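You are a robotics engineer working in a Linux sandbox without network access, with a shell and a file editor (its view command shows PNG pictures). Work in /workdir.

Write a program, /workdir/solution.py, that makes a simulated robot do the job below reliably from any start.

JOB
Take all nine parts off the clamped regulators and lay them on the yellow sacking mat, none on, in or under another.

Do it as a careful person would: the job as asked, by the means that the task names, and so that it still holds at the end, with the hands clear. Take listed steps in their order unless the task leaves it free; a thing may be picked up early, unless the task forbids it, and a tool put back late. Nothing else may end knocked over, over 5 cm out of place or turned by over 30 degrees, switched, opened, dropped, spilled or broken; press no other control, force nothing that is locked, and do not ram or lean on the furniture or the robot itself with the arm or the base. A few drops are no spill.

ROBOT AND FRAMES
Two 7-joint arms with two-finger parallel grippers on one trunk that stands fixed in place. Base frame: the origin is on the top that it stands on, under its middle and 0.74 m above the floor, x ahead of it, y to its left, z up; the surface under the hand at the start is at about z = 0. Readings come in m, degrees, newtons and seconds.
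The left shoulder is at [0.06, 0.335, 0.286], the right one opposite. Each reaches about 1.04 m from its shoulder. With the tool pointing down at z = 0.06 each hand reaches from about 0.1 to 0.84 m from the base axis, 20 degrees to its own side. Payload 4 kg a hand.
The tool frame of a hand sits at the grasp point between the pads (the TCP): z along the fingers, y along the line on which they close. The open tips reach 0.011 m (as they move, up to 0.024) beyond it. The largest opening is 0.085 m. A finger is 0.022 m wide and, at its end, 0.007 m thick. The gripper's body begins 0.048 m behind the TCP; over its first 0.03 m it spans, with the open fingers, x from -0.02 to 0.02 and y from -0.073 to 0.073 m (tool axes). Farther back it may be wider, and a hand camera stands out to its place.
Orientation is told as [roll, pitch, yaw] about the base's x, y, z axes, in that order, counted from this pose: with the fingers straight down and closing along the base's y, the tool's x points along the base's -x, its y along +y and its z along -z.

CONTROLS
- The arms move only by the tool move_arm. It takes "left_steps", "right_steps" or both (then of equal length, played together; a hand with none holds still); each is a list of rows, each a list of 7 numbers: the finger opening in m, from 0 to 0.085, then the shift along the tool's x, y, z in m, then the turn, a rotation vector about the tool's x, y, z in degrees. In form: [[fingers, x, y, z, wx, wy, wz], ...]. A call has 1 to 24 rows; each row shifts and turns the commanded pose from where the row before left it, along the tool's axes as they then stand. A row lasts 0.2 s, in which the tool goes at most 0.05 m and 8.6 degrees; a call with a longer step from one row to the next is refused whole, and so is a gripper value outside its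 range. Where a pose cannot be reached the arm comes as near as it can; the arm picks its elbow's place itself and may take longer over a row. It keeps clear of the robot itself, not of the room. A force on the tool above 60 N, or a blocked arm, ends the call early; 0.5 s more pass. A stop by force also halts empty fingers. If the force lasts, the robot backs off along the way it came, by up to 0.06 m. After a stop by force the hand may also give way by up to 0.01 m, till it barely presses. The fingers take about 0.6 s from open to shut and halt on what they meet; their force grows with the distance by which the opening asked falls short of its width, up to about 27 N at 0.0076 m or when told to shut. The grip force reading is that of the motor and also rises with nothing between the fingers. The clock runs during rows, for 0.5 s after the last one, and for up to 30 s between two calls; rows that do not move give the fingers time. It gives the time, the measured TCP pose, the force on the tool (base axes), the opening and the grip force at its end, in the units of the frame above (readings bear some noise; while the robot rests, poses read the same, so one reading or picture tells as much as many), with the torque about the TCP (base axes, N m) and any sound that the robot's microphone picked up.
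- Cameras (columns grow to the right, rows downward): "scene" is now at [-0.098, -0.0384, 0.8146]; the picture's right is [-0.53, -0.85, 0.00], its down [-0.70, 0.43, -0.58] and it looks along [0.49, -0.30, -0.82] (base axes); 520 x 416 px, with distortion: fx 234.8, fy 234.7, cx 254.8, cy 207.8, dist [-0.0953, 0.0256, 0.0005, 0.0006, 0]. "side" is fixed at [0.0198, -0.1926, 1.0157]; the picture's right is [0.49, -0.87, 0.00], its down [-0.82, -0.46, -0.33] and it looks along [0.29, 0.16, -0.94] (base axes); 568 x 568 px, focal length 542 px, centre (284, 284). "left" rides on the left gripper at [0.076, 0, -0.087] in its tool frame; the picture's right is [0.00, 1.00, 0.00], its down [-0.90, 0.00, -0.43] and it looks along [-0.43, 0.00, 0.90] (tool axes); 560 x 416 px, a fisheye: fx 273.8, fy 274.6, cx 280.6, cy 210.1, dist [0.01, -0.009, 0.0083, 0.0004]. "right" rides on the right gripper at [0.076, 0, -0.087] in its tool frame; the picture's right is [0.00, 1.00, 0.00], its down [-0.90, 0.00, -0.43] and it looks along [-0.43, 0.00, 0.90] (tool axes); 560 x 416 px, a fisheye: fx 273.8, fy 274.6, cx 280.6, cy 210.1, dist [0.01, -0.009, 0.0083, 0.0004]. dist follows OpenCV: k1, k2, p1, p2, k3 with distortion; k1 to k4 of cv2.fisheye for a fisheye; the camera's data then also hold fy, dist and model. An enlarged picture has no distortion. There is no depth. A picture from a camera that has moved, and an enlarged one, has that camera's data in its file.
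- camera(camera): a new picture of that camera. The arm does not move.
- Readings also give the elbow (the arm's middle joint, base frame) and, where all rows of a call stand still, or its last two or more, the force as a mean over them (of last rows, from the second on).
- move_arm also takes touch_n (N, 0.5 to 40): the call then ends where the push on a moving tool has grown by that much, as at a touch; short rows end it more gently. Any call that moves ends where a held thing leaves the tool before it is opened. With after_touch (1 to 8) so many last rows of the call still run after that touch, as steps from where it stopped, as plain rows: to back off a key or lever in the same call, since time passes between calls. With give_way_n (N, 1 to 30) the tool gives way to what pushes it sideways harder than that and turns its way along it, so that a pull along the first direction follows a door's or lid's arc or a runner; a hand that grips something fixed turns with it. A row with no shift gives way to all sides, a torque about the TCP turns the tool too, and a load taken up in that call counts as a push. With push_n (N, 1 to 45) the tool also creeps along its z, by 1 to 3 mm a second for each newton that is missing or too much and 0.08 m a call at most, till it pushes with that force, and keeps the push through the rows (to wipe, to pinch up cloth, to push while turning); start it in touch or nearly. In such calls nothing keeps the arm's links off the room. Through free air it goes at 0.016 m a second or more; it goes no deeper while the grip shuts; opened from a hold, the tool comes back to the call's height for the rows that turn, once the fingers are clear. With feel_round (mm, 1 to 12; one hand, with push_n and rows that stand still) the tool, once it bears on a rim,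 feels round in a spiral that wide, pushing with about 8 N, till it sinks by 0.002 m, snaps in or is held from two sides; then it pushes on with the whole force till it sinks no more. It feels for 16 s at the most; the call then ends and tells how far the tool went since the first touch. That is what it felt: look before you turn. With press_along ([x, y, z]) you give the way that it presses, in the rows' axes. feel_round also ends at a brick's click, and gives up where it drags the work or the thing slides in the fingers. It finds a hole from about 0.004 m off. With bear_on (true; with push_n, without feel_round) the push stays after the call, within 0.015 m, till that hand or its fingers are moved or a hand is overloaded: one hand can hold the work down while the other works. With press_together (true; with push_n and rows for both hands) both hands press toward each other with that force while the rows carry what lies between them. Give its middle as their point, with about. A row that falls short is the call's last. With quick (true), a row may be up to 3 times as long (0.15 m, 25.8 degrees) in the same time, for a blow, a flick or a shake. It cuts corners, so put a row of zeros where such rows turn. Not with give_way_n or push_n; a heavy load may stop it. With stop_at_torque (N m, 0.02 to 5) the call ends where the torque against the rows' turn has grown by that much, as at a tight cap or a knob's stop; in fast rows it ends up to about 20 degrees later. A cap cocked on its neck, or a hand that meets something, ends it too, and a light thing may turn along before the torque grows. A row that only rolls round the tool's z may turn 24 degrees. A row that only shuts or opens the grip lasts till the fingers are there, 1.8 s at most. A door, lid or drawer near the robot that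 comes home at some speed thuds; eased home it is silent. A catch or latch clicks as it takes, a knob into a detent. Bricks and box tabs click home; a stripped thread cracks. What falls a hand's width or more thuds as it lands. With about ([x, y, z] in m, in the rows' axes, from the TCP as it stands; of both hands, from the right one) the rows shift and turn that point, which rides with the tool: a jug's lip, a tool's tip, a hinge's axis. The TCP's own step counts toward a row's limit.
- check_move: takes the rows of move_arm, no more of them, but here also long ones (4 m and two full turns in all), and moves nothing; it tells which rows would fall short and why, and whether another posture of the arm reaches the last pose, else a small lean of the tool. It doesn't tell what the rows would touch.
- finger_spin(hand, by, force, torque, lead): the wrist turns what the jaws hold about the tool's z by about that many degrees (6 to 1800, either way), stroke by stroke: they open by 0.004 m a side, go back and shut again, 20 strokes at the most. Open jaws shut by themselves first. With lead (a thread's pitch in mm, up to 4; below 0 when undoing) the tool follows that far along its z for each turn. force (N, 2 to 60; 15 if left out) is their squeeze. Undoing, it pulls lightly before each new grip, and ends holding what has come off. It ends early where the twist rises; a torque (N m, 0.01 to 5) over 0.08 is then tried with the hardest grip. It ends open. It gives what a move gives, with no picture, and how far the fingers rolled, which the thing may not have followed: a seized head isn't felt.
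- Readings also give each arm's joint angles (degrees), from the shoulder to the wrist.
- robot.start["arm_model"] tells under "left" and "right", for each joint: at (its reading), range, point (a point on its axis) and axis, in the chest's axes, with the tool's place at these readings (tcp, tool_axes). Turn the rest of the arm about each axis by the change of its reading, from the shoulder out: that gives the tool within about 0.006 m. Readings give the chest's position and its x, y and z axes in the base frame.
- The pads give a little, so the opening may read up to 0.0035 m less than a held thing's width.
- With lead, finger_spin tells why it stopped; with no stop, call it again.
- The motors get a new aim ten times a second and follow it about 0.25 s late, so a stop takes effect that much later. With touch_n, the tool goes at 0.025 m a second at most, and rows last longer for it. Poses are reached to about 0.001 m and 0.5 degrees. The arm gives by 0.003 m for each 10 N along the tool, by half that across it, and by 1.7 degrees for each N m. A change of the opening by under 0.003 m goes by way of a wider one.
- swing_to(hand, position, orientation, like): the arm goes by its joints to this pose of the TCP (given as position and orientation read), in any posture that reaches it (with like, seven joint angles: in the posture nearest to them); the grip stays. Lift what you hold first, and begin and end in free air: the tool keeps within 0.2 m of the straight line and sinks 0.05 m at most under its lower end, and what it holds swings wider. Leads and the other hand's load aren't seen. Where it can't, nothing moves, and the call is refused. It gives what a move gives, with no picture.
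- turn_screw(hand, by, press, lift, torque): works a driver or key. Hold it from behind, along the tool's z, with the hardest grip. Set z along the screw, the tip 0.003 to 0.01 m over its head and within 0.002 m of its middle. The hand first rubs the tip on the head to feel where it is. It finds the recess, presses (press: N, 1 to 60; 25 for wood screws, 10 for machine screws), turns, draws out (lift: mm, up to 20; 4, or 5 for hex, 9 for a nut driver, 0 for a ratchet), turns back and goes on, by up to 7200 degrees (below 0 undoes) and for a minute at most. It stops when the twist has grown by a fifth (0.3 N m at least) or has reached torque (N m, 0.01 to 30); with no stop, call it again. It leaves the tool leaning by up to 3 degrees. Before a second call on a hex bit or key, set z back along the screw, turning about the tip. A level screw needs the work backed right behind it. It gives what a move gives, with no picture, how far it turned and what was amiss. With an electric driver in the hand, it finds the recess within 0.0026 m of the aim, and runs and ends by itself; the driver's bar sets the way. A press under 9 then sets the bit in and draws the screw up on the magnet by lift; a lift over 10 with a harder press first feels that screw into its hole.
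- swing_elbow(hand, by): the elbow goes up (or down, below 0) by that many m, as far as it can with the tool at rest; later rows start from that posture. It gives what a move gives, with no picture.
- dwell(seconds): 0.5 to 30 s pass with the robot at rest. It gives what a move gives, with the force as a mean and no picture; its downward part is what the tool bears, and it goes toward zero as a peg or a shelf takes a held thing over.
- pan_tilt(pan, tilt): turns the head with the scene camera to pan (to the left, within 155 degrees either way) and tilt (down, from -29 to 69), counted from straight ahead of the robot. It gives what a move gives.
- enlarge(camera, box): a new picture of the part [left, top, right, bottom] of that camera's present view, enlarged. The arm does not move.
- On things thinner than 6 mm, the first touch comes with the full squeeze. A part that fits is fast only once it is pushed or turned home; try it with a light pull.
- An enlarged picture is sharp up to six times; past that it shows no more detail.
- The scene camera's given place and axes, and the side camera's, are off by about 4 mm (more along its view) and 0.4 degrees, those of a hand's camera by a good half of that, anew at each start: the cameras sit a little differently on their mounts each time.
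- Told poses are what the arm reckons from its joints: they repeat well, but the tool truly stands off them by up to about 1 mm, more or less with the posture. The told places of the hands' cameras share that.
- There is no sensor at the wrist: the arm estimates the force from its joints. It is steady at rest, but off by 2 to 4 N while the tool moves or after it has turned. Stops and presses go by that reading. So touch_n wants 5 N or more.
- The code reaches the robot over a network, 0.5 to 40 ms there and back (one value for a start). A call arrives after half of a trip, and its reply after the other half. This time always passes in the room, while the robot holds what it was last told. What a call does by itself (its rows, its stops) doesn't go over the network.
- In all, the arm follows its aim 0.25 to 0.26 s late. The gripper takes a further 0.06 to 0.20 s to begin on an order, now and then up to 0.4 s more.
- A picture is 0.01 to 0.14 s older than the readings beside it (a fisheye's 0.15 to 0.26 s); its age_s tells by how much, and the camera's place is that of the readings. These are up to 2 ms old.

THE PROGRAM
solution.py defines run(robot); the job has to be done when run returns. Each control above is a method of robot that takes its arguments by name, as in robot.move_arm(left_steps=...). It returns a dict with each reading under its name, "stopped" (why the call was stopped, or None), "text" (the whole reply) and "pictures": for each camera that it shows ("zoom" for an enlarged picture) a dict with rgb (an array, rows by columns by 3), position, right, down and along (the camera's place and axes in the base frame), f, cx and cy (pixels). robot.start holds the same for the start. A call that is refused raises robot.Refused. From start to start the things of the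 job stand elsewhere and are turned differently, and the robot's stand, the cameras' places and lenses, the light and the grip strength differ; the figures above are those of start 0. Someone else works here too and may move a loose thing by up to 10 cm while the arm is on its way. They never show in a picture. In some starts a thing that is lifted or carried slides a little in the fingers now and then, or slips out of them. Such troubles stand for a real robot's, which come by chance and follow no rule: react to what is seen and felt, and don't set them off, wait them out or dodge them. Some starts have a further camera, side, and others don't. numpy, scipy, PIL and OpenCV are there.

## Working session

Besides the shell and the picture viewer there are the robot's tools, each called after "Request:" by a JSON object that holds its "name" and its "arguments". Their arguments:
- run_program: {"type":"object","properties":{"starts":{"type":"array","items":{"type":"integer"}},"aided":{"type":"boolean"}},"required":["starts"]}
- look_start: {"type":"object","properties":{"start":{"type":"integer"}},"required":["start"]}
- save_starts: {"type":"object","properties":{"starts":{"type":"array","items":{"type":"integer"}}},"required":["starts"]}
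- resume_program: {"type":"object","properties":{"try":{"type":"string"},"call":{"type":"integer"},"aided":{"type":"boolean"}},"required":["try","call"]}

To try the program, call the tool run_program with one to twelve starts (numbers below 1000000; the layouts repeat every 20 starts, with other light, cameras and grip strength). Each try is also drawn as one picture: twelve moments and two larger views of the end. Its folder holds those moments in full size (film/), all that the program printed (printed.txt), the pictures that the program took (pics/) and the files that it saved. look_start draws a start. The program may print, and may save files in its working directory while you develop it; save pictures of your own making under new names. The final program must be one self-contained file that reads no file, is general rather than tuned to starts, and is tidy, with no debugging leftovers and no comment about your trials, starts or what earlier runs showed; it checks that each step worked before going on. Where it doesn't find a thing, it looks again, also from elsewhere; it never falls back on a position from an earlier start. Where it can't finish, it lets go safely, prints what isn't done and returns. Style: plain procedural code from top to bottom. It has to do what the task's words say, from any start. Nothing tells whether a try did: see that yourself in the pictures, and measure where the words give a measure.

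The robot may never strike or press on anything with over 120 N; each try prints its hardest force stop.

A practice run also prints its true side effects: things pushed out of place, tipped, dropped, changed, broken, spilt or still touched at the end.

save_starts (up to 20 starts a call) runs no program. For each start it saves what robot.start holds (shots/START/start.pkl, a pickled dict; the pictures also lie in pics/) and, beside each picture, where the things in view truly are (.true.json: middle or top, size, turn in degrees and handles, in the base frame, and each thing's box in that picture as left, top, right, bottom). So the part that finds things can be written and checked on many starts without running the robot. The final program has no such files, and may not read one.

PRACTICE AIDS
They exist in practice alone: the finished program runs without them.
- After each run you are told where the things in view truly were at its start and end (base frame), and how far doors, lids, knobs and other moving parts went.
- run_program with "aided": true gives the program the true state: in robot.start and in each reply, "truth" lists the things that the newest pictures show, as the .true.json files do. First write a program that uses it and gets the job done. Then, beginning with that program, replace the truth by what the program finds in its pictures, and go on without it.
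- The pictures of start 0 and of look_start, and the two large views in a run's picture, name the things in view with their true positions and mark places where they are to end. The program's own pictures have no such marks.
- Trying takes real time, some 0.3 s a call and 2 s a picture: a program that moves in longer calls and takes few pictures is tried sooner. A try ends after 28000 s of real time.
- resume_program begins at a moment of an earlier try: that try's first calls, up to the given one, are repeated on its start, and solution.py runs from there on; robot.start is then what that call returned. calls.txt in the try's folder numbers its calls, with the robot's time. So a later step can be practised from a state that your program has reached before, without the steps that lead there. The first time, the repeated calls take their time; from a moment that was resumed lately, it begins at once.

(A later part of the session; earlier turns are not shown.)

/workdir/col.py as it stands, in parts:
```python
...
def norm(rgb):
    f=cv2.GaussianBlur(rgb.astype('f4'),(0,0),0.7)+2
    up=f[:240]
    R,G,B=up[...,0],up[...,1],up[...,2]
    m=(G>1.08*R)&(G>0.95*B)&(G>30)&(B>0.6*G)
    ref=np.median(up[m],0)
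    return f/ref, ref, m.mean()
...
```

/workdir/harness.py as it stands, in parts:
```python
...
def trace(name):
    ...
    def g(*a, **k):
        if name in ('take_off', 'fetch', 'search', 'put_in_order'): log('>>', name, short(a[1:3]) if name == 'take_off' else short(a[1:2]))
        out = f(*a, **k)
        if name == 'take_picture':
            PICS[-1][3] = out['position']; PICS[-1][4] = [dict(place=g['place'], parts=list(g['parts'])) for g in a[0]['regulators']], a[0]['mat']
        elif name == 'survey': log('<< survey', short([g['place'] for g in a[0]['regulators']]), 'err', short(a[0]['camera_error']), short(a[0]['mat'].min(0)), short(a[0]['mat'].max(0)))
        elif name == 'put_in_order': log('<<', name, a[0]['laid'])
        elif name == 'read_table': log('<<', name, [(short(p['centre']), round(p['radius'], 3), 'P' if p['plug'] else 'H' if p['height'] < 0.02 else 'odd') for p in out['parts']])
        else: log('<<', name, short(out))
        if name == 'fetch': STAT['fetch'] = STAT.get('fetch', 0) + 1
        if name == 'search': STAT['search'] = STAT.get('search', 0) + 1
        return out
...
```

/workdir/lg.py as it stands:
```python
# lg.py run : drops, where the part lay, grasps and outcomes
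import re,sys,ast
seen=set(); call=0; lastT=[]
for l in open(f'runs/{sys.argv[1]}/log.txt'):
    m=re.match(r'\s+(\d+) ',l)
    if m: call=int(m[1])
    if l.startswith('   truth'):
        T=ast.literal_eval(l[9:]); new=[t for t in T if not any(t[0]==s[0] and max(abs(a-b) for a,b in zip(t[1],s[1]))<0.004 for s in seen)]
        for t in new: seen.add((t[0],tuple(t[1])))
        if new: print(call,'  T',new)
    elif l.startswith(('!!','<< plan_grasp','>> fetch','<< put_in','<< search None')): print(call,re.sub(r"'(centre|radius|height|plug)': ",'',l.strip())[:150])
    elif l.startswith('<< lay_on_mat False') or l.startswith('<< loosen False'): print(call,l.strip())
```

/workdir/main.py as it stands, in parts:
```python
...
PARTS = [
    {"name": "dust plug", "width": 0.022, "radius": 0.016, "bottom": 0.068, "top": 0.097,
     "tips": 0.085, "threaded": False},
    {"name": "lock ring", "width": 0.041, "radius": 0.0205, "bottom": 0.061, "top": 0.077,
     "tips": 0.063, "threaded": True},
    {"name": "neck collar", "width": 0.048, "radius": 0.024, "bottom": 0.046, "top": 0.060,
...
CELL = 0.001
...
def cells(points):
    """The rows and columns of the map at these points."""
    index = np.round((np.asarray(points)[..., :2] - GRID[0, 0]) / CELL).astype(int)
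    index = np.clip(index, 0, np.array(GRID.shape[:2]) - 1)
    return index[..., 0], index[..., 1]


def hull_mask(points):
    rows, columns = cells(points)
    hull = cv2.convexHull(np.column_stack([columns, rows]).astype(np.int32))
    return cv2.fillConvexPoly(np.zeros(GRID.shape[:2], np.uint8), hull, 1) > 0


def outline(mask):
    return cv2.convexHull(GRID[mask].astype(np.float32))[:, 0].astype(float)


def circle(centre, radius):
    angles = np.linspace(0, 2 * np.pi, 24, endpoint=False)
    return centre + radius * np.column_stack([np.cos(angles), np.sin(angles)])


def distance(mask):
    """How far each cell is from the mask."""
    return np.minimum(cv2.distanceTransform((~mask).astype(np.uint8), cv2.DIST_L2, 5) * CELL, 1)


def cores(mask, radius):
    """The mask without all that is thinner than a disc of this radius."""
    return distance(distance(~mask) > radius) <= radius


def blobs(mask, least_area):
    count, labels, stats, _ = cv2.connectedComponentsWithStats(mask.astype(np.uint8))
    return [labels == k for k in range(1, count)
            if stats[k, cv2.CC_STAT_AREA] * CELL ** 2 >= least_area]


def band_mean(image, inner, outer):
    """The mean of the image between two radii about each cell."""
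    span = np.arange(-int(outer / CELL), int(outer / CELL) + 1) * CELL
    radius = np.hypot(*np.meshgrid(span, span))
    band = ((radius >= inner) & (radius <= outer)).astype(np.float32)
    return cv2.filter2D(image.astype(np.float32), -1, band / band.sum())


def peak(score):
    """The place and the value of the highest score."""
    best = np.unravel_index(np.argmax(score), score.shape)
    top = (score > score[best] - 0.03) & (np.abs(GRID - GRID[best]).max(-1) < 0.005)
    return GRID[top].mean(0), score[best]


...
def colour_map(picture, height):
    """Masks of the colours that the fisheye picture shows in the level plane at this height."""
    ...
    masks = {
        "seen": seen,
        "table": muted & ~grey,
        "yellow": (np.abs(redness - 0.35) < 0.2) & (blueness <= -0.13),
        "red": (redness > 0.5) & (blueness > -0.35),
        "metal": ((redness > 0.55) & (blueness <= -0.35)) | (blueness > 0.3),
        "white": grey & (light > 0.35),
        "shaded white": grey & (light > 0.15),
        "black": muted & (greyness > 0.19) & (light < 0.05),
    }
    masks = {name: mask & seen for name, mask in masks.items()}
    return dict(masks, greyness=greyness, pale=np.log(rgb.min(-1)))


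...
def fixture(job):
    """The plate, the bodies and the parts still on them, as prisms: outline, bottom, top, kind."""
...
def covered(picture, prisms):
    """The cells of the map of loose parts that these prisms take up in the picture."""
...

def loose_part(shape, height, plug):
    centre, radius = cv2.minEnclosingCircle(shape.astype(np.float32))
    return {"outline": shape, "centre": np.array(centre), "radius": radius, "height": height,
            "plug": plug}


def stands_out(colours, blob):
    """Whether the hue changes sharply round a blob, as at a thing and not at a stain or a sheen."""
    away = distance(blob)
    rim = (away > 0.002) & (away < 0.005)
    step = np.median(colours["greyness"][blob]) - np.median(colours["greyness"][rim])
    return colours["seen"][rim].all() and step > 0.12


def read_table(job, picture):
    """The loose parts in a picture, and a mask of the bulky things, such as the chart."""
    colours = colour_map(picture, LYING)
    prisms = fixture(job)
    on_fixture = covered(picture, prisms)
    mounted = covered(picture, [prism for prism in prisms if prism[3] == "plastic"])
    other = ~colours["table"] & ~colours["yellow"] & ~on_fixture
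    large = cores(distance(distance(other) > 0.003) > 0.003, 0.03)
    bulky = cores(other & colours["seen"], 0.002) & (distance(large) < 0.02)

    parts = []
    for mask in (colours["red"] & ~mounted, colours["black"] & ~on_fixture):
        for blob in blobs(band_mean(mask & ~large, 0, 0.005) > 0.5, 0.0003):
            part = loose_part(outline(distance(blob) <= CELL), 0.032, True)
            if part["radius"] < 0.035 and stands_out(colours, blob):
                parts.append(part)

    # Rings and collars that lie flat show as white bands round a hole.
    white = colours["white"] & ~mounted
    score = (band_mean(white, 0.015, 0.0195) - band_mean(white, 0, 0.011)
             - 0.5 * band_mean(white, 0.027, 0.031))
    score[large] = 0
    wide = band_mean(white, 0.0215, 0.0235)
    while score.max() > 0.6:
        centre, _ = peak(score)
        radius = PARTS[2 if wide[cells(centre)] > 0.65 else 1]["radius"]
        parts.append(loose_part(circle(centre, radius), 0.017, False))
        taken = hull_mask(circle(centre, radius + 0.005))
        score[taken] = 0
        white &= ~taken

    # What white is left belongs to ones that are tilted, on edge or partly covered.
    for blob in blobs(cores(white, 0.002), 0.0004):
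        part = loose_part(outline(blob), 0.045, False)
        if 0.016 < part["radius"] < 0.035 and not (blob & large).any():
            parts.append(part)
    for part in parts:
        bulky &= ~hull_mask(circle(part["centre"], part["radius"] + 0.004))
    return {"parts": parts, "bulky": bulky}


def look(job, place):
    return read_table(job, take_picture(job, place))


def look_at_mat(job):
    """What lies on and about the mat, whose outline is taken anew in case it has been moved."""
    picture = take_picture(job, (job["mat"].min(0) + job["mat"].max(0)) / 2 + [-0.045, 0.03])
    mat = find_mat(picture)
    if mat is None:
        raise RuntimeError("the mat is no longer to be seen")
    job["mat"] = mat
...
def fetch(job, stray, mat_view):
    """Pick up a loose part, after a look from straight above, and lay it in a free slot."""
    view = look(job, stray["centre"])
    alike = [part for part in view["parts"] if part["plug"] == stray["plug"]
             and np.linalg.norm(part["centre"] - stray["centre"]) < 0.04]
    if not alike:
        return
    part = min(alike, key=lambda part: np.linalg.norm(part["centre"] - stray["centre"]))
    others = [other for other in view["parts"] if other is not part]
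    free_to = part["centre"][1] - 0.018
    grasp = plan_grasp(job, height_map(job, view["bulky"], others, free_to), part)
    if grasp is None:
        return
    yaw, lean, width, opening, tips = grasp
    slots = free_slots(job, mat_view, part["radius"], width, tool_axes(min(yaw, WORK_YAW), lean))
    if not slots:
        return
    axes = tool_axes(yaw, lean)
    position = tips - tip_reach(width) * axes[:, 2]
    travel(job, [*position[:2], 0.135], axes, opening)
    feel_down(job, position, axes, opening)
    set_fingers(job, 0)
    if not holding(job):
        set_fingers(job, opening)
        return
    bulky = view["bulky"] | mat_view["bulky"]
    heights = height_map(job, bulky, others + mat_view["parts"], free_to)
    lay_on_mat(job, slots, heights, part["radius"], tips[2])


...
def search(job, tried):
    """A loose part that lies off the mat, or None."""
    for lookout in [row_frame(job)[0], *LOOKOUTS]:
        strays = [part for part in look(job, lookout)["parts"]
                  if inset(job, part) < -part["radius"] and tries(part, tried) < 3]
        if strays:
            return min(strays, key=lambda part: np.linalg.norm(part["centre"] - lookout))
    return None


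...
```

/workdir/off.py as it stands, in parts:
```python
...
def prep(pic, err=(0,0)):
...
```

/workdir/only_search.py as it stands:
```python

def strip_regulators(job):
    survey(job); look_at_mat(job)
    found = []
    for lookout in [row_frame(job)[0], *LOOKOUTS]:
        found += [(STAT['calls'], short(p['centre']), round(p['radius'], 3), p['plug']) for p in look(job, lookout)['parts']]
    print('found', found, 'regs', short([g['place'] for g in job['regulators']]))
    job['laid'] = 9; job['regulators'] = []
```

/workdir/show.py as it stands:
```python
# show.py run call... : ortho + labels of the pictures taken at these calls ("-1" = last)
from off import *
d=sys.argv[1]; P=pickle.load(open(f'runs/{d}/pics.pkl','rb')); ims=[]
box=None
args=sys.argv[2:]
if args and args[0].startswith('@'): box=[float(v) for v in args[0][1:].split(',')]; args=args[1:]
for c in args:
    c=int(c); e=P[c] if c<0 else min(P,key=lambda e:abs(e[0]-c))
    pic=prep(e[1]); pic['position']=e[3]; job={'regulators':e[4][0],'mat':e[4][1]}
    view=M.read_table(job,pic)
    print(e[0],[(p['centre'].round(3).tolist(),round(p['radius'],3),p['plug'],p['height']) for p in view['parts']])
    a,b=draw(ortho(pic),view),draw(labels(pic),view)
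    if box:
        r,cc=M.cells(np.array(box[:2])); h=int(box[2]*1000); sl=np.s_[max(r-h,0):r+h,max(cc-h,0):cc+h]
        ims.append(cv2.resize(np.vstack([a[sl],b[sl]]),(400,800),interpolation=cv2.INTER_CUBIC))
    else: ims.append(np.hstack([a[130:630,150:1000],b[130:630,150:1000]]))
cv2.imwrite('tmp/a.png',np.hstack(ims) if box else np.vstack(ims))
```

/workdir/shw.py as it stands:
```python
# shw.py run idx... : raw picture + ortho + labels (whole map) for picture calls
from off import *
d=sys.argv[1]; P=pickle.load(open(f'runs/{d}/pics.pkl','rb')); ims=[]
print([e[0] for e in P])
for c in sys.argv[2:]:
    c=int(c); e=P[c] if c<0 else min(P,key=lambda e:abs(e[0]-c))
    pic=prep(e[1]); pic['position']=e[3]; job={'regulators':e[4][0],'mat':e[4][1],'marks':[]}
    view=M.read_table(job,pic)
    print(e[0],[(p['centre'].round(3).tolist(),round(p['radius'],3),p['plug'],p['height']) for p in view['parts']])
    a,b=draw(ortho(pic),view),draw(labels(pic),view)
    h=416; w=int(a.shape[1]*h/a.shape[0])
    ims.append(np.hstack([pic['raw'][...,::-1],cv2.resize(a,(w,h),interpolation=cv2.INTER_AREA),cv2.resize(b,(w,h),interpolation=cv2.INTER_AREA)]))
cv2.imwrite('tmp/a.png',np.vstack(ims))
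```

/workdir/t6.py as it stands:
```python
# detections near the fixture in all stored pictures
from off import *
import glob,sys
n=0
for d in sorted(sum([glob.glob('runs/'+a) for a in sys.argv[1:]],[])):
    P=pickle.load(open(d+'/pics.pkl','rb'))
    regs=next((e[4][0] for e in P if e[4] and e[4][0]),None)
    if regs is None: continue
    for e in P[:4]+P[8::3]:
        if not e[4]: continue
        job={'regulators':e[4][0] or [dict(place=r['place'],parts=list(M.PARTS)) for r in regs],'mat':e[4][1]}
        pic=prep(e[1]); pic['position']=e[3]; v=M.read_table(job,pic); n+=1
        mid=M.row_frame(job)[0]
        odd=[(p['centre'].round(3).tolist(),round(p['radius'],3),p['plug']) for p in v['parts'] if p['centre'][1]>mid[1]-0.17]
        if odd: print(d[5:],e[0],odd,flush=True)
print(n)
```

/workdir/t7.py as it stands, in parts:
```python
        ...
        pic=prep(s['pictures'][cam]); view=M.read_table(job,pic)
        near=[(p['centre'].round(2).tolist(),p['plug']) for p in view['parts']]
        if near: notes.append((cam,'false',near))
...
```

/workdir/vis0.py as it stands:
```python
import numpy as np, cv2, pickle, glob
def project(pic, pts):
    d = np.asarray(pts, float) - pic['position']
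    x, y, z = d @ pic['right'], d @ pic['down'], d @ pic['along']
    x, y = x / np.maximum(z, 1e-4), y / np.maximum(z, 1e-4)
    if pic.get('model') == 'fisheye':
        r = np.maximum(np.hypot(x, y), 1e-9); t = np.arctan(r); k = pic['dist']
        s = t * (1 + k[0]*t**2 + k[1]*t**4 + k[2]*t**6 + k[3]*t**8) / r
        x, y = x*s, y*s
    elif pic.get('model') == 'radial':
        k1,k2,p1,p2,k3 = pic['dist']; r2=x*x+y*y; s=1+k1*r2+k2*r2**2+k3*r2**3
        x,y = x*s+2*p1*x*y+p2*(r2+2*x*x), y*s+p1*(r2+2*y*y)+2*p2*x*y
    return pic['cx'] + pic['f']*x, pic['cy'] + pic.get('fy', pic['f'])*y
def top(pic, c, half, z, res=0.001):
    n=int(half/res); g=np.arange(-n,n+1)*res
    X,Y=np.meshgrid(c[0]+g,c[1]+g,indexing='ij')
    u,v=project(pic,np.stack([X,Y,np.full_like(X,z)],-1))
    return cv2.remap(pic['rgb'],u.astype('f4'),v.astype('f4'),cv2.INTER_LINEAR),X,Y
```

Request:
{"name": "run_program", "arguments": {"starts": [120,140,152,136,151,145,153,132,144,100], "aided": true}}

```text
start 120: the program ran to its end; ended at 717 s after 304 calls; force stops 0; side effects: none; picture: runs/018_start120/film.png
truly, at the start (base frame, m): yellow sacking mat top [0.335, -0.31, 0.0], turned -90.0 degrees; cream neck collar middle [0.275, 0.113, 0.053], turned -90.0 degrees; cream neck collar middle [0.275, 0.015, 0.053], turned -90.0 degrees; cream neck collar middle [0.275, -0.083, 0.053], turned -90.0 degrees; white lock ring middle [0.275, 0.113, 0.069], turned -90.0 degrees; white lock ring middle [0.275, 0.015, 0.069], turned -90.0 degrees; white lock ring middle [0.275, -0.083, 0.069], turned -90.0 degrees; red dust plug middle [0.275, 0.113, 0.083], turned -90.0 degrees; black dust plug middle [0.275, 0.015, 0.083], turned -90.0 degrees; red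 dust plug middle [0.275, -0.083, 0.083], turned -90.0 degrees; stripping chart middle [0.603, -0.069, 0.132], turned -97.0 degrees; clamped regulators middle [0.275, 0.015, 0.04], turned -90.0 degrees
truly, at the end (base frame, m): 
A lock ring slipped from the fingers.
A lock ring slipped from the fingers.
A neck collar slipped from the fingers.
Done: all 9 parts lie apart on the mat.
{'elbow': -0.5001, 'calls': 304, 'force': 10.580170130957251, 'warn': 21, 'swing_elbow': 21, 'swing_to': 1, 'drops': 4, 'search': 3, 'fetch': 3} time 717.2

start 140: the program ran to its end; ended at 1100 s after 581 calls; force stops 0; side effects: none; picture: runs/018_start140/film.png
truly, at the start (base frame, m): yellow sacking mat top [0.335, -0.31, 0.0], turned -90.0 degrees; cream neck collar middle [0.275, 0.113, 0.053], turned -90.0 degrees; cream neck collar middle [0.275, 0.015, 0.053], turned -90.0 degrees; cream neck collar middle [0.275, -0.083, 0.053], turned -90.0 degrees; white lock ring middle [0.275, 0.113, 0.069], turned -90.0 degrees; white lock ring middle [0.275, 0.015, 0.069], turned -90.0 degrees; white lock ring middle [0.275, -0.083, 0.069], turned -90.0 degrees; red dust plug middle [0.275, 0.113, 0.083], turned -90.0 degrees; black dust plug middle [0.275, 0.015, 0.083], turned -90.0 degrees; red dust plug middle [0.275, -0.083, 0.083], turned -90.0 degrees; stripping chart middle [0.603, -0.069, 0.132], turned -97.0 degrees; clamped regulators middle [0.275, 0.015, 0.04], turned -90.0 degrees
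truly, at the end (base frame, m): yellow sacking mat top [0.335, -0.31, 0.0], turned -90.0 degrees; cream neck collar middle [0.241, -0.398, 0.007], turned -128.0 degrees; cream neck collar middle [0.386, -0.284, 0.007], turned -90.0 degrees; cream neck collar middle [0.31, -0.367, 0.007], turned -90.0 degrees; white lock ring middle [0.385, -0.361, 0.03], turned -92.0 degrees; white lock ring middle [0.325, -0.287, 0.008], turned -111.0 degrees; white lock ring middle [0.426, -0.333, 0.008], turned -92.0 degrees; red dust plug middle [0.358, -0.402, 0.015], turned -93.0 degrees; black dust plug middle [0.383, -0.359, 0.014], turned 38.0 degrees; red dust plug middle [0.429, -0.399, 0.015], turned -172.0 degrees; clamped regulators middle [0.275, 0.015, 0.04], turned -90.0 degrees; stripping chart middle [0.603, -0.069, 0.132], turned -97.0 degrees
A dust plug slipped from the fingers.
A dust plug slipped from the fingers.
A lock ring slipped from the fingers.
A lock ring slipped from the fingers.
A neck collar slipped from the fingers.
Not done: 8 of 9 parts were last seen lying apart on the mat.
{'elbow': -0.4969, 'calls': 581, 'force': 5.053711507397312, 'warn': 22, 'swing_elbow': 22, 'swing_to': 1, 'drops': 7, 'fetch': 4, 'search': 8} time 1100.0

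start 152: the program ran to its end; ended at 800 s after 347 calls; force stops 0; side effects: none; picture: runs/018_start152/film.png
truly, at the start (base frame, m): yellow sacking mat top [0.285, -0.21, 0.0], turned -90.0 degrees; cream neck collar middle [0.225, 0.213, 0.053], turned -90.0 degrees; cream neck collar middle [0.225, 0.115, 0.053], turned -90.0 degrees; cream neck collar middle [0.225, 0.017, 0.053], turned -90.0 degrees; white lock ring middle [0.225, 0.213, 0.069], turned -90.0 degrees; white lock ring middle [0.225, 0.115, 0.069], turned -90.0 degrees; white lock ring middle [0.225, 0.017, 0.069], turned -90.0 degrees; red dust plug middle [0.225, 0.213, 0.083], turned -90.0 degrees; black dust plug middle [0.225, 0.115, 0.083], turned -90.0 degrees; red dust plug middle [0.225, 0.017, 0.083], turned -90.0 degrees; stripping chart middle [0.523, 0.069, 0.132], turned -97.0 degrees; clamped regulators middle [0.225, 0.115, 0.04], turned -90.0 degrees
truly, at the end (base frame, m): yellow sacking mat top [0.285, -0.21, 0.0], turned -90.0 degrees; cream neck collar middle [0.274, -0.307, 0.007], turned -93.0 degrees; cream neck collar middle [0.308, -0.152, 0.007], turned -90.0 degrees; cream neck collar middle [0.246, -0.184, 0.007], turned 159.0 degrees; white lock ring middle [0.35, -0.197, 0.008], turned -49.0 degrees; white lock ring middle [0.298, -0.22, 0.008], turned -93.0 degrees; white lock ring middle [0.344, -0.279, 0.02], turned -20.0 degrees; red dust plug middle [0.376, -0.245, 0.015], turned -89.0 degrees; black dust plug middle [0.383, -0.317, 0.015], turned -105.0 degrees; red dust plug middle [0.247, -0.117, 0.015], turned 80.0 degrees; stripping chart middle [0.523, 0.069, 0.132], turned -97.0 degrees; clamped regulators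 middle [0.225, 0.115, 0.04], turned -90.0 degrees
A dust plug slipped from the fingers.
A lock ring slipped from the fingers.
A lock ring slipped from the fingers.
A neck collar slipped from the fingers.
A neck collar slipped from the fingers.
A neck collar slipped from the fingers.
Done: all 9 parts lie apart on the mat.
{'elbow': -0.3679, 'calls': 347, 'force': 6.986415389883427, 'warn': 17, 'swing_elbow': 17, 'drops': 6, 'fetch': 5, 'search': 3} time 800.0

start 136: the program ran to its end; ended at 705 s after 294 calls; force stops 0; side effects: none; picture: runs/018_start136/film.png
truly, at the start (base frame, m): yellow sacking mat top [0.335, -0.31, 0.0], turned -90.0 degrees; cream neck collar middle [0.275, 0.113, 0.053], turned -90.0 degrees; cream neck collar middle [0.275, 0.015, 0.053], turned -90.0 degrees; cream neck collar middle [0.275, -0.083, 0.053], turned -90.0 degrees; white lock ring middle [0.275, 0.113, 0.069], turned -90.0 degrees; white lock ring middle [0.275, 0.015, 0.069], turned -90.0 degrees; white lock ring middle [0.275, -0.083, 0.069], turned -90.0 degrees; red dust plug middle [0.275, 0.113, 0.083], turned -90.0 degrees; black dust plug middle [0.275, 0.015, 0.083], turned -90.0 degrees; red dust plug middle [0.275, -0.083, 0.083], turned -90.0 degrees; stripping chart middle [0.596, -0.078, 0.132], turned -90.0 degrees; clamped regulators middle [0.275, 0.015, 0.04], turned -90.0 degrees
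truly, at the end (base frame, m): yellow sacking mat top [0.335, -0.31, 0.0], turned -90.0 degrees; cream neck collar middle [0.349, -0.243, 0.007], turned -90.0 degrees; cream neck collar middle [0.422, -0.232, 0.007], turned -94.0 degrees; cream neck collar middle [0.311, -0.303, 0.007], turned -90.0 degrees; white lock ring middle [0.355, -0.348, 0.008], turned -93.0 degrees; white lock ring middle [0.413, -0.352, 0.008], turned -92.0 degrees; white lock ring middle [0.39, -0.291, 0.008], turned -92.0 degrees; red dust plug middle [0.327, -0.406, 0.014], turned 25.0 degrees; black dust plug middle [0.378, -0.403, 0.015], turned -76.0 degrees; red dust plug middle [0.429, -0.404, 0.015], turned -104.0 degrees; stripping chart middle [0.596, -0.078, 0.132], turned -90.0 degrees; clamped regulators middle [0.275, 0.015, 0.04], turned -90.0 degrees
A dust plug slipped from the fingers.
A lock ring slipped from the fingers.
Done: all 9 parts lie apart on the mat.
{'elbow': -0.463, 'calls': 294, 'force': 6.783804242458652, 'swing_to': 1, 'warn': 20, 'swing_elbow': 20, 'fetch': 3, 'drops': 4, 'search': 1} time 705.5

start 151: the program ran to its end; ended at 921 s after 441 calls; force stops 0; side effects: none; picture: runs/018_start151/film.png
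truly, at the start (base frame, m): yellow sacking mat top [0.335, -0.21, 0.0], turned -90.0 degrees; cream neck collar middle [0.275, 0.213, 0.053], turned -90.0 degrees; cream neck collar middle [0.275, 0.115, 0.053], turned -90.0 degrees; cream neck collar middle [0.275, 0.017, 0.053], turned -90.0 degrees; white lock ring middle [0.275, 0.213, 0.069], turned -90.0 degrees; white lock ring middle [0.275, 0.115, 0.069], turned -90.0 degrees; white lock ring middle [0.275, 0.017, 0.069], turned -90.0 degrees; red dust plug middle [0.275, 0.213, 0.083], turned -90.0 degrees; black dust plug middle [0.275, 0.115, 0.083], turned -90.0 degrees; red dust plug middle [0.275, 0.017, 0.083], turned -90.0 degrees; stripping chart middle [0.613, 0.024, 0.132], turned -86.0 degrees; clamped regulators middle [0.275, 0.115, 0.04], turned -90.0 degrees
truly, at the end (base frame, m): yellow sacking mat top [0.335, -0.21, 0.0], turned -90.0 degrees; cream neck collar middle [0.275, -0.188, 0.007], turned -92.0 degrees; cream neck collar middle [0.342, -0.191, 0.007], turned -90.0 degrees; cream neck collar middle [0.423, -0.195, 0.007], turned -93.0 degrees; white lock ring middle [0.297, -0.244, 0.008], turned -94.0 degrees; white lock ring middle [0.351, -0.251, 0.008], turned -132.0 degrees; white lock ring middle [0.407, -0.264, 0.008], turned -96.0 degrees; red dust plug middle [0.327, -0.312, 0.015], turned -147.0 degrees; black dust plug middle [0.376, -0.315, 0.015], turned -78.0 degrees; red dust plug middle [0.421, -0.31, 0.014], turned 11.0 degrees; stripping chart middle [0.613, 0.024, 0.132], turned -86.0 degrees; clamped regulators middle [0.275, 0.115, 0.04], turned -90.0 degrees
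A dust plug slipped from the fingers.
A dust plug slipped from the fingers.
A lock ring slipped from the fingers.
A lock ring slipped from the fingers.
A neck collar slipped from the fingers.
A neck collar slipped from the fingers.
Done: all 9 parts lie apart on the mat.
{'elbow': -0.367, 'calls': 441, 'force': 12.025805586321441, 'drops': 5, 'search': 7, 'fetch': 8, 'swing_to': 1, 'warn': 11, 'swing_elbow': 11} time 920.8

start 145: the program ran to its end; ended at 832 s after 381 calls; force stops 0; side effects: none; picture: runs/018_start145/film.png
truly, at the start (base frame, m): yellow sacking mat top [0.335, -0.21, 0.0], turned -90.0 degrees; cream neck collar middle [0.275, 0.213, 0.053], turned -90.0 degrees; cream neck collar middle [0.275, 0.115, 0.053], turned -90.0 degrees; cream neck collar middle [0.275, 0.017, 0.053], turned -90.0 degrees; white lock ring middle [0.275, 0.213, 0.069], turned -90.0 degrees; white lock ring middle [0.275, 0.115, 0.069], turned -90.0 degrees; white lock ring middle [0.275, 0.017, 0.069], turned -90.0 degrees; red dust plug middle [0.275, 0.213, 0.083], turned -90.0 degrees; black dust plug middle [0.275, 0.115, 0.083], turned -90.0 degrees; red dust plug middle [0.275, 0.017, 0.083], turned -90.0 degrees; stripping chart middle [0.589, 0.048, 0.132], turned -91.0 degrees; clamped regulators middle [0.275, 0.115, 0.04], turned -90.0 degrees
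truly, at the end (base frame, m): 
A dust plug slipped from the fingers.
A dust plug slipped from the fingers.
A lock ring slipped from the fingers.
A neck collar slipped from the fingers.
Done: all 9 parts lie apart on the mat.
{'elbow': -0.369, 'calls': 381, 'force': 4.985980344927164, 'warn': 12, 'swing_elbow': 12, 'drops': 5, 'search': 5, 'fetch': 6} time 831.9

start 153: the program ran to its end; ended at 714 s after 306 calls; force stops 0; side effects: none; picture: runs/018_start153/film.png
truly, at the start (base frame, m): yellow sacking mat top [0.335, -0.16, 0.0], turned -90.0 degrees; cream neck collar middle [0.275, 0.263, 0.053], turned -90.0 degrees; cream neck collar middle [0.275, 0.165, 0.053], turned -90.0 degrees; cream neck collar middle [0.275, 0.067, 0.053], turned -90.0 degrees; white lock ring middle [0.275, 0.263, 0.069], turned -90.0 degrees; white lock ring middle [0.275, 0.165, 0.069], turned -90.0 degrees; white lock ring middle [0.275, 0.067, 0.069], turned -90.0 degrees; red dust plug middle [0.275, 0.263, 0.083], turned -90.0 degrees; black dust plug middle [0.275, 0.165, 0.083], turned -90.0 degrees; red dust plug middle [0.275, 0.067, 0.083], turned -90.0 degrees; stripping chart middle [0.606, 0.082, 0.132], turned -86.0 degrees; clamped regulators middle [0.275, 0.165, 0.04], turned -90.0 degrees
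truly, at the end (base frame, m): yellow sacking mat top [0.335, -0.16, 0.0], turned -90.0 degrees; cream neck collar middle [0.302, -0.116, 0.007], turned -90.0 degrees; cream neck collar middle [0.422, -0.085, 0.007], turned -99.0 degrees; cream neck collar middle [0.387, -0.145, 0.007], turned -90.0 degrees; white lock ring middle [0.244, -0.148, 0.008], turned -92.0 degrees; white lock ring middle [0.4, -0.197, 0.021], turned -10.0 degrees; white lock ring middle [0.33, -0.259, 0.008], turned -96.0 degrees; red dust plug middle [0.318, -0.205, 0.014], turned -66.0 degrees; black dust plug middle [0.338, -0.15, 0.015], turned -13.0 degrees; red dust plug middle [0.417, -0.267, 0.015], turned -90.0 degrees; stripping chart middle [0.606, 0.082, 0.132], turned -86.0 degrees; clamped regulators middle [0.275, 0.165, 0.04], turned -90.0 degrees
A dust plug slipped from the fingers.
A dust plug slipped from the fingers.
A lock ring slipped from the fingers.
A neck collar slipped from the fingers.
Done: all 9 parts lie apart on the mat.
{'elbow': -0.335, 'calls': 306, 'force': 6.545991139621257, 'drops': 6, 'warn': 8, 'swing_elbow': 8, 'search': 2, 'fetch': 4} time 714.3

start 132: the program ran to its end; ended at 734 s after 316 calls; force stops 0; side effects: none; picture: runs/018_start132/film.png
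truly, at the start (base frame, m): yellow sacking mat top [0.285, -0.21, 0.0], turned -90.0 degrees; cream neck collar middle [0.225, 0.213, 0.053], turned -90.0 degrees; cream neck collar middle [0.225, 0.115, 0.053], turned -90.0 degrees; cream neck collar middle [0.225, 0.017, 0.053], turned -90.0 degrees; white lock ring middle [0.225, 0.213, 0.069], turned -90.0 degrees; white lock ring middle [0.225, 0.115, 0.069], turned -90.0 degrees; white lock ring middle [0.225, 0.017, 0.069], turned -90.0 degrees; red dust plug middle [0.225, 0.213, 0.083], turned -90.0 degrees; black dust plug middle [0.225, 0.115, 0.083], turned -90.0 degrees; red dust plug middle [0.225, 0.017, 0.083], turned -90.0 degrees; stripping chart middle [0.523, 0.069, 0.132], turned -97.0 degrees
truly, at the end (base frame, m): yellow sacking mat top [0.285, -0.21, 0.0], turned -90.0 degrees; cream neck collar middle [0.214, -0.136, 0.007], turned -90.0 degrees; cream neck collar middle [0.338, -0.152, 0.007], turned -93.0 degrees; cream neck collar middle [0.262, -0.176, 0.007], turned -90.0 degrees; white lock ring middle [0.378, -0.199, 0.008], turned -94.0 degrees; white lock ring middle [0.32, -0.218, 0.008], turned -126.0 degrees; white lock ring middle [0.362, -0.265, 0.008], turned -95.0 degrees; red dust plug middle [0.325, -0.315, 0.015], turned -77.0 degrees; black dust plug middle [0.37, -0.314, 0.015], turned -82.0 degrees; red dust plug middle [0.268, -0.233, 0.015], turned 98.0 degrees; stripping chart middle [0.523, 0.069, 0.132], turned -97.0 degrees; clamped regulators middle [0.225, 0.115, 0.04], turned -90.0 degrees
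A dust plug slipped from the fingers.
A dust plug slipped from the fingers.
A lock ring slipped from the fingers.
A lock ring slipped from the fingers.
Done: all 9 parts lie apart on the mat.
{'elbow': -0.374, 'calls': 316, 'force': 4.953786430600334, 'warn': 11, 'swing_elbow': 11, 'drops': 4, 'search': 3, 'fetch': 4} time 733.5

start 144: the program ran to its end; ended at 862 s after 393 calls; force stops 0; side effects: none; picture: runs/018_start144/film.png
truly, at the start (base frame, m): yellow sacking mat top [0.285, -0.16, 0.0], turned -90.0 degrees; cream neck collar middle [0.225, 0.263, 0.053], turned -90.0 degrees; cream neck collar middle [0.225, 0.165, 0.053], turned -90.0 degrees; cream neck collar middle [0.225, 0.067, 0.053], turned -90.0 degrees; white lock ring middle [0.225, 0.263, 0.069], turned -90.0 degrees; white lock ring middle [0.225, 0.165, 0.069], turned -90.0 degrees; white lock ring middle [0.225, 0.067, 0.069], turned -90.0 degrees; red dust plug middle [0.225, 0.263, 0.083], turned -90.0 degrees; black dust plug middle [0.225, 0.165, 0.083], turned -90.0 degrees; red dust plug middle [0.225, 0.067, 0.083], turned -90.0 degrees; stripping chart middle [0.518, 0.09, 0.132], turned -94.0 degrees; clamped regulators middle [0.225, 0.165, 0.04], turned -90.0 degrees
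truly, at the end (base frame, m): yellow sacking mat top [0.285, -0.16, 0.0], turned -90.0 degrees; cream neck collar middle [0.217, -0.138, 0.007], turned -108.0 degrees; cream neck collar middle [0.298, -0.128, 0.007], turned -110.0 degrees; cream neck collar middle [0.305, -0.051, 0.007], turned -91.0 degrees; white lock ring middle [0.261, -0.181, 0.008], turned -122.0 degrees; white lock ring middle [0.301, -0.219, 0.008], turned -95.0 degrees; white lock ring middle [0.358, -0.148, 0.008], turned -76.0 degrees; red dust plug middle [0.318, -0.269, 0.014], turned -100.0 degrees; black dust plug middle [0.359, -0.228, 0.015], turned -75.0 degrees; red dust plug middle [0.384, -0.267, 0.015], turned -90.0 degrees; stripping chart middle [0.518, 0.09, 0.132], turned -94.0 degrees; clamped regulators middle [0.225, 0.165, 0.04], turned -90.0 degrees
A dust plug slipped from the fingers.
A dust plug slipped from the fingers.
A lock ring slipped from the fingers.
A lock ring slipped from the fingers.
A lock ring slipped from the fingers.
A neck collar slipped from the fingers.
A neck collar slipped from the fingers.
A neck collar slipped from the fingers.
Done: all 9 parts lie apart on the mat.
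{'elbow': -0.336, 'calls': 393, 'force': 6.58027355054484, 'drops': 8, 'search': 6, 'fetch': 7, 'warn': 9, 'swing_elbow': 9} time 861.9

start 100: the program ran to its end; ended at 710 s after 302 calls; force stops 0; side effects: none; picture: runs/018_start100/film.png
truly, at the start (base frame, m): yellow sacking mat top [0.335, -0.31, 0.0], turned -90.0 degrees; cream neck collar middle [0.275, 0.113, 0.053], turned -90.0 degrees; cream neck collar middle [0.275, 0.015, 0.053], turned -90.0 degrees; cream neck collar middle [0.275, -0.083, 0.053], turned -90.0 degrees; white lock ring middle [0.275, 0.113, 0.069], turned -90.0 degrees; white lock ring middle [0.275, 0.015, 0.069], turned -90.0 degrees; white lock ring middle [0.275, -0.083, 0.069], turned -90.0 degrees; red dust plug middle [0.275, 0.113, 0.083], turned -90.0 degrees; black dust plug middle [0.275, 0.015, 0.083], turned -90.0 degrees; red dust plug middle [0.275, -0.083, 0.083], turned -90.0 degrees; stripping chart middle [0.603, -0.069, 0.132], turned -97.0 degrees; clamped regulators middle [0.275, 0.015, 0.04], turned -90.0 degrees
truly, at the end (base frame, m): yellow sacking mat top [0.335, -0.31, 0.0], turned -90.0 degrees; cream neck collar middle [0.421, -0.23, 0.007], turned -90.0 degrees; cream neck collar middle [0.35, -0.25, 0.007], turned -90.0 degrees; cream neck collar middle [0.31, -0.304, 0.007], turned -90.0 degrees; white lock ring middle [0.4, -0.296, 0.008], turned -92.0 degrees; white lock ring middle [0.359, -0.344, 0.008], turned -99.0 degrees; white lock ring middle [0.413, -0.352, 0.008], turned -92.0 degrees; red dust plug middle [0.332, -0.407, 0.014], turned -95.0 degrees; black dust plug middle [0.379, -0.403, 0.015], turned -90.0 degrees; red dust plug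 middle [0.427, -0.404, 0.015], turned -90.0 degrees; stripping chart middle [0.603, -0.069, 0.132], turned -97.0 degrees; clamped regulators middle [0.275, 0.015, 0.04], turned -90.0 degrees
A dust plug slipped from the fingers.
Done: all 9 parts lie apart on the mat.
{'elbow': -0.478, 'calls': 302, 'force': 6.87386354243376, 'swing_to': 1, 'warn': 22, 'swing_elbow': 22, 'drops': 1, 'search': 2, 'fetch': 4} time 709.5
```

```bash
cd /workdir && python lg.py 018_start140 | cut -c1-170 | head -32
```

```text
31 << put_in_order 0
38 !! drop at [ 0.281 -0.093  0.138] width 0.022
40 << lay_on_mat False
50   T [('red plug', [0.317, -0.16, 0.015], 110)]
50 >> fetch [{[0.3164, -0.1616], 0.0188, 0.032, True}]
53 << plan_grasp [-60, 0, 0.0325, 0.0545, [0.3179, -0.1615, 0.002]]
68   T [('red plug', [0.429, -0.399, 0.015], 110)]
68 << put_in_order 1
79 !! drop at [ 0.371 -0.206  0.057] width 0.022
81 << lay_on_mat False
96   T [('black plug', [0.369, -0.213, 0.015], 0)]
130 << search None
130 << put_in_order 1
136 !! mislay [ 0.377 -0.454]
149   T [('red plug', [0.376, -0.454, 0.015], 0), ('black plug', [0.385, -0.36, 0.014], 49)]
149 >> fetch [{[0.375, -0.4575], 0.0193, 0.032, True}]
152 << plan_grasp [-45, 0, 0.0325, 0.0545, [0.375, -0.453, 0.002]]
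166   T [('red plug', [0.354, -0.406, 0.015], 0)]
166 << put_in_order 3
175 !! mislay [ 0.325 -0.438]
190   T [('white ring', [0.326, -0.44, 0.008], 0), ('red plug', [0.358, -0.402, 0.015], 0)]
190 >> fetch [{[0.3253, -0.4391], 0.0206, 0.017, False}]
193 << plan_grasp [-90, 0, 0.041, 0.063, [0.3257, -0.4393, 0.002]]
207   T [('white ring', [0.426, -0.333, 0.008], 0)]
207 << put_in_order 4
219 !! drop at [0.276 0.015 0.121] width 0.0403
221 << lay_on_mat False
238 << lay_on_mat False
254   T [('white ring', [0.325, -0.287, 0.008], 0)]
254 << put_in_order 5
264 !! mislay [ 0.385 -0.361]
278   T [('white ring', [0.385, -0.361, 0.03], 2)]
```

```bash
cd /workdir && python show.py 018_start140 @0.38,-0.29,0.12 96 149 278 -1 && python - <<'E'
from off import *
P=pickle.load(open('runs/018_start140/pics.pkl','rb'))
e=min(P,key=lambda e:abs(e[0]-96)); pic=prep(e[1]); pic['position']=e[3]; print(e[1]['rgb'][100,150], pic['rgb'][100,150])
E
```

```text
97 [([0.43, -0.402], 0.015, True, 0.032)]
150 [([0.375, -0.457], 0.019, True, 0.032), ([0.431, -0.401], 0.015, True, 0.032), ([0.386, -0.36], 0.014, True, 0.032)]
279 [([0.357, -0.402], 0.018, True, 0.032), ([0.43, -0.401], 0.016, True, 0.032), ([0.325, -0.287], 0.021, False, 0.017), ([0.389, -0.365], 0.024, False, 0.017), ([0.425, -0.332], 0.021, False, 0.017)]
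581 [([0.385, -0.285], 0.024, False, 0.017), ([0.425, -0.334], 0.031, False, 0.045)]
[100 116  96] [0.8689303  0.88126063 0.8756863 ]
```

View /workdir/tmp/a.png

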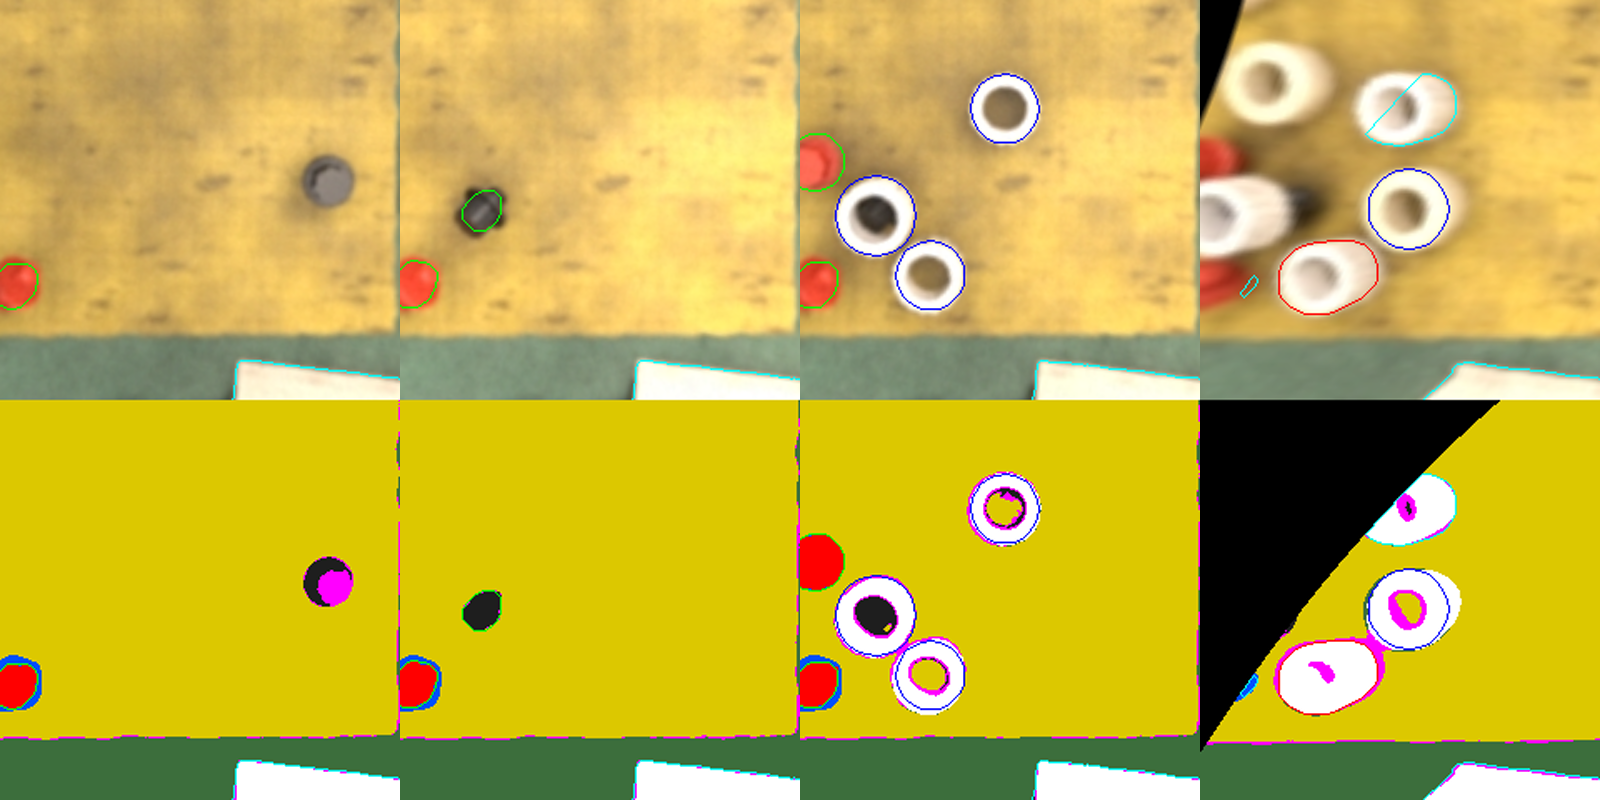

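```bash
cd /workdir && cp main.py tmp/main_018.py && python - <<'E'
s=open('main.py').read()
def rep(a,b,n=1):
    global s
    assert s.count(a)==n,(a,s.count(a)); s=s.replace(a,b)
def between(a,b,new):
    global s
    i=s.index(a); j=s.index(b,i) if b else len(s); s=s[:i]+new+s[j:]
rep('''        "black": muted & (greyness > 0.19) & (light < 0.05),
''','''        "plain grey": muted & (greyness > 0.19),
''')
between('def loose_part(','def stands_out(','''def loose_part(shape, height):
    centre, radius = cv2.minEnclosingCircle(shape.astype(np.float32))
    return {"outline": shape, "centre": np.array(centre), "radius": radius, "height": height}


''')
between('''    parts = []
    for mask in (colours["red"]''','def look(','''    # Rings and collars that lie flat show as white bands round a hole.
    white = colours["white"] & ~mounted
    score = (band_mean(white, 0.015, 0.0195) - band_mean(white, 0, 0.011)
             - 0.5 * band_mean(white, 0.027, 0.031))
    score[large] = 0
    wide = band_mean(white, 0.0215, 0.0235)
    parts, taken = [], np.zeros_like(white)
    while score.max() > 0.6:
        centre, _ = peak(score)
        radius = PARTS[2 if wide[cells(centre)] > 0.65 else 1]["radius"]
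        parts.append(loose_part(circle(centre, radius), 0.017))
        taken |= hull_mask(circle(centre, radius + 0.005))
        score[taken] = 0

    # What white is left belongs to ones that are tilted, on edge or partly covered.
    for blob in blobs(cores(white & ~taken, 0.002), 0.0004):
        part = loose_part(outline(blob), 0.045)
        if 0.016 < part["radius"] < 0.035 and not (blob & large).any():
            parts.append(part)
            taken |= distance(hull_mask(part["outline"])) < 0.005

    # Plugs are red or black; a black one may glint, so any grey counts.
    for mask in (colours["red"] & ~mounted, colours["plain grey"] & ~on_fixture & ~taken):
        for blob in blobs(band_mean(mask & ~large, 0, 0.005) > 0.5, 0.0003):
            part = loose_part(outline(distance(blob) <= CELL), 0.032)
            if part["radius"] < 0.035 and stands_out(colours, blob):
                parts.append(part)

    for part in parts:
        bulky &= ~hull_mask(circle(part["centre"], part["radius"] + 0.004))
    return {"parts": parts, "bulky": bulky}


''')
rep('''    alike = [part for part in view["parts"] if part["plug"] == stray["plug"]
             and np.linalg.norm(part["centre"] - stray["centre"]) < 0.04]
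    if not alike:
        return
    part = min(alike, key=lambda part: np.linalg.norm(part["centre"] - stray["centre"]))
''','''    part = nearest(view["parts"], stray["centre"])
    if part is None or np.linalg.norm(part["centre"] - stray["centre"]) > 0.04:
        return
''')
rep('''            return min(strays, key=lambda part: np.linalg.norm(part["centre"] - lookout))
''','''            return nearest(strays, lookout)
''')
rep('''def stands_out(''','''def nearest(parts, place):
    return min(parts, key=lambda part: np.linalg.norm(part["centre"] - place), default=None)


def stands_out(''')
open('main.py','w').write(s)
for f in ('harness.py',):
    h=open(f).read().replace("'P' if p['plug'] else","'P' if p['height'] == 0.032 else"); open(f,'w').write(h)
for f in ('off.py','show.py','shw.py','t6.py','t7.py','only_search.py'):
    h=open(f).read().replace("p['plug']","(p['height']==0.032)"); open(f,'w').write(h)
E
cat > t8.py <<'E'
# detections against truth in all stored pictures: t8.py module pattern...
import sys,glob,pickle,importlib,numpy as np
from multiprocessing import Pool
sys.path.insert(0,'tmp'); from off import prep
import cv2; cv2.setNumThreads(1)
M=importlib.import_module(sys.argv[1])
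def one(d):
    P=pickle.load(open(d+'/pics.pkl','rb')); out=[]; n=0; seen=set()
    for e in P:
        if not e[4] or not e[4][0] or not e[2]: continue
        T=[t for t in e[2] if any(w in t['name'] for w in('plug','ring','collar')) and t['centre'][2]<0.04]
        key=(tuple(np.round(e[3],2)),tuple(sorted(tuple(np.round(t['centre'],2)) for t in T)))
        if key in seen: continue
        seen.add(key)
        pic=prep(e[1]); pic['position']=e[3]; job={'regulators':e[4][0],'mat':e[4][1]}
        v=M.read_table(job,pic); sn=M.colour_map(pic,0.015)['seen']; hid=M.covered(pic,M.fixture(job))
        eye=e[3][:2]
        for t in T:
            c=np.array(t['centre'][:2])
            if np.linalg.norm(c-eye)>0.24 or not sn[M.cells(M.circle(c,0.03))].all(): continue
            n+=1
            if not any(np.linalg.norm(p['centre']-c)<0.014 for p in v['parts']): out.append(f"{d[5:]} {e[0]} MISS {t['name']} {t['centre']} tilt {t['tilt']} hidden {hid[M.cells(M.circle(c,0.012))].mean():.1f} off {np.linalg.norm(c-eye):.2f}")
        used=set()
        for p in v['parts']:
            k=min(range(len(T)),key=lambda k:np.linalg.norm(p['centre']-T[k]['centre'][:2]),default=None)
            bad=k is None or np.linalg.norm(p['centre']-T[k]['centre'][:2])>0.03 or k in used; used.add(k)
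            if bad: out.append(f"{d[5:]} {e[0]} FALSE {p['centre'].round(3)} r {p['radius']:.3f} h {p['height']} off {np.linalg.norm(p['centre']-eye):.2f}")
    return n,out
if __name__=='__main__':
    R=Pool(2).map(one,sorted(sum([glob.glob('runs/'+a) for a in sys.argv[2:]],[])))
    L=sum([r[1] for r in R],[]); print('parts',sum(r[0] for r in R),'miss',sum('MISS' in l for l in L),'false',sum('FALSE' in l for l in L)); print('\n'.join(L[:45]))
E
python lint.py | grep -v -E "blobs|covered"; time python t8.py main_018 '013_*' '018_*' '014_*' | head -30; python t8.py main '013_*' '018_*' '014_*'
```

```text
unused search tried
unused globals set()
parts 1281 miss 4 false 4
013_start12 208 FALSE [ 0.312 -0.295] r 0.015 h 0.032 off 0.41
013_start12 212 FALSE [ 0.305 -0.29 ] r 0.012 h 0.032 off 0.33
014_start100 43 FALSE [0.149 0.404] r 0.017 h 0.045 off 0.23
018_start100 194 FALSE [0.151 0.403] r 0.018 h 0.045 off 0.23
018_start100 205 MISS red dust plug [0.326, -0.409, 0.014] tilt 49 hidden 0.0 off 0.03
018_start140 97 MISS black dust plug [0.369, -0.213, 0.015] tilt 0 hidden 0.0 off 0.10
018_start140 113 MISS black dust plug [0.369, -0.213, 0.015] tilt 0 hidden 0.0 off 0.11
018_start140 124 MISS black dust plug [0.369, -0.213, 0.015] tilt 0 hidden 0.0 off 0.08
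parts 1281 miss 1 false 11
013_start12 208 FALSE [ 0.312 -0.295] r 0.015 h 0.032 off 0.41
013_start12 212 FALSE [ 0.305 -0.29 ] r 0.012 h 0.032 off 0.33
014_start100 43 FALSE [0.149 0.404] r 0.017 h 0.045 off 0.23
014_start104 56 FALSE [ 0.421 -0.105] r 0.021 h 0.032 off 0.20
018_start100 194 FALSE [0.151 0.403] r 0.018 h 0.045 off 0.23
018_start100 194 FALSE [ 0.413 -0.337] r 0.032 h 0.032 off 0.56
018_start100 205 MISS red dust plug [0.326, -0.409, 0.014] tilt 49 hidden 0.0 off 0.03
018_start145 169 FALSE [ 0.507 -0.147] r 0.024 h 0.032 off 0.19
018_start151 84 FALSE [ 0.547 -0.182] r 0.020 h 0.032 off 0.17
018_start152 72 FALSE [ 0.419 -0.113] r 0.022 h 0.032 off 0.16
018_start152 72 FALSE [ 0.429 -0.272] r 0.016 h 0.032 off 0.00
018_start153 98 FALSE [0.471 0.28 ] r 0.014 h 0.032 off 0.23
real	3m9.432s
user	6m1.450s
sys	0m2.595s
```

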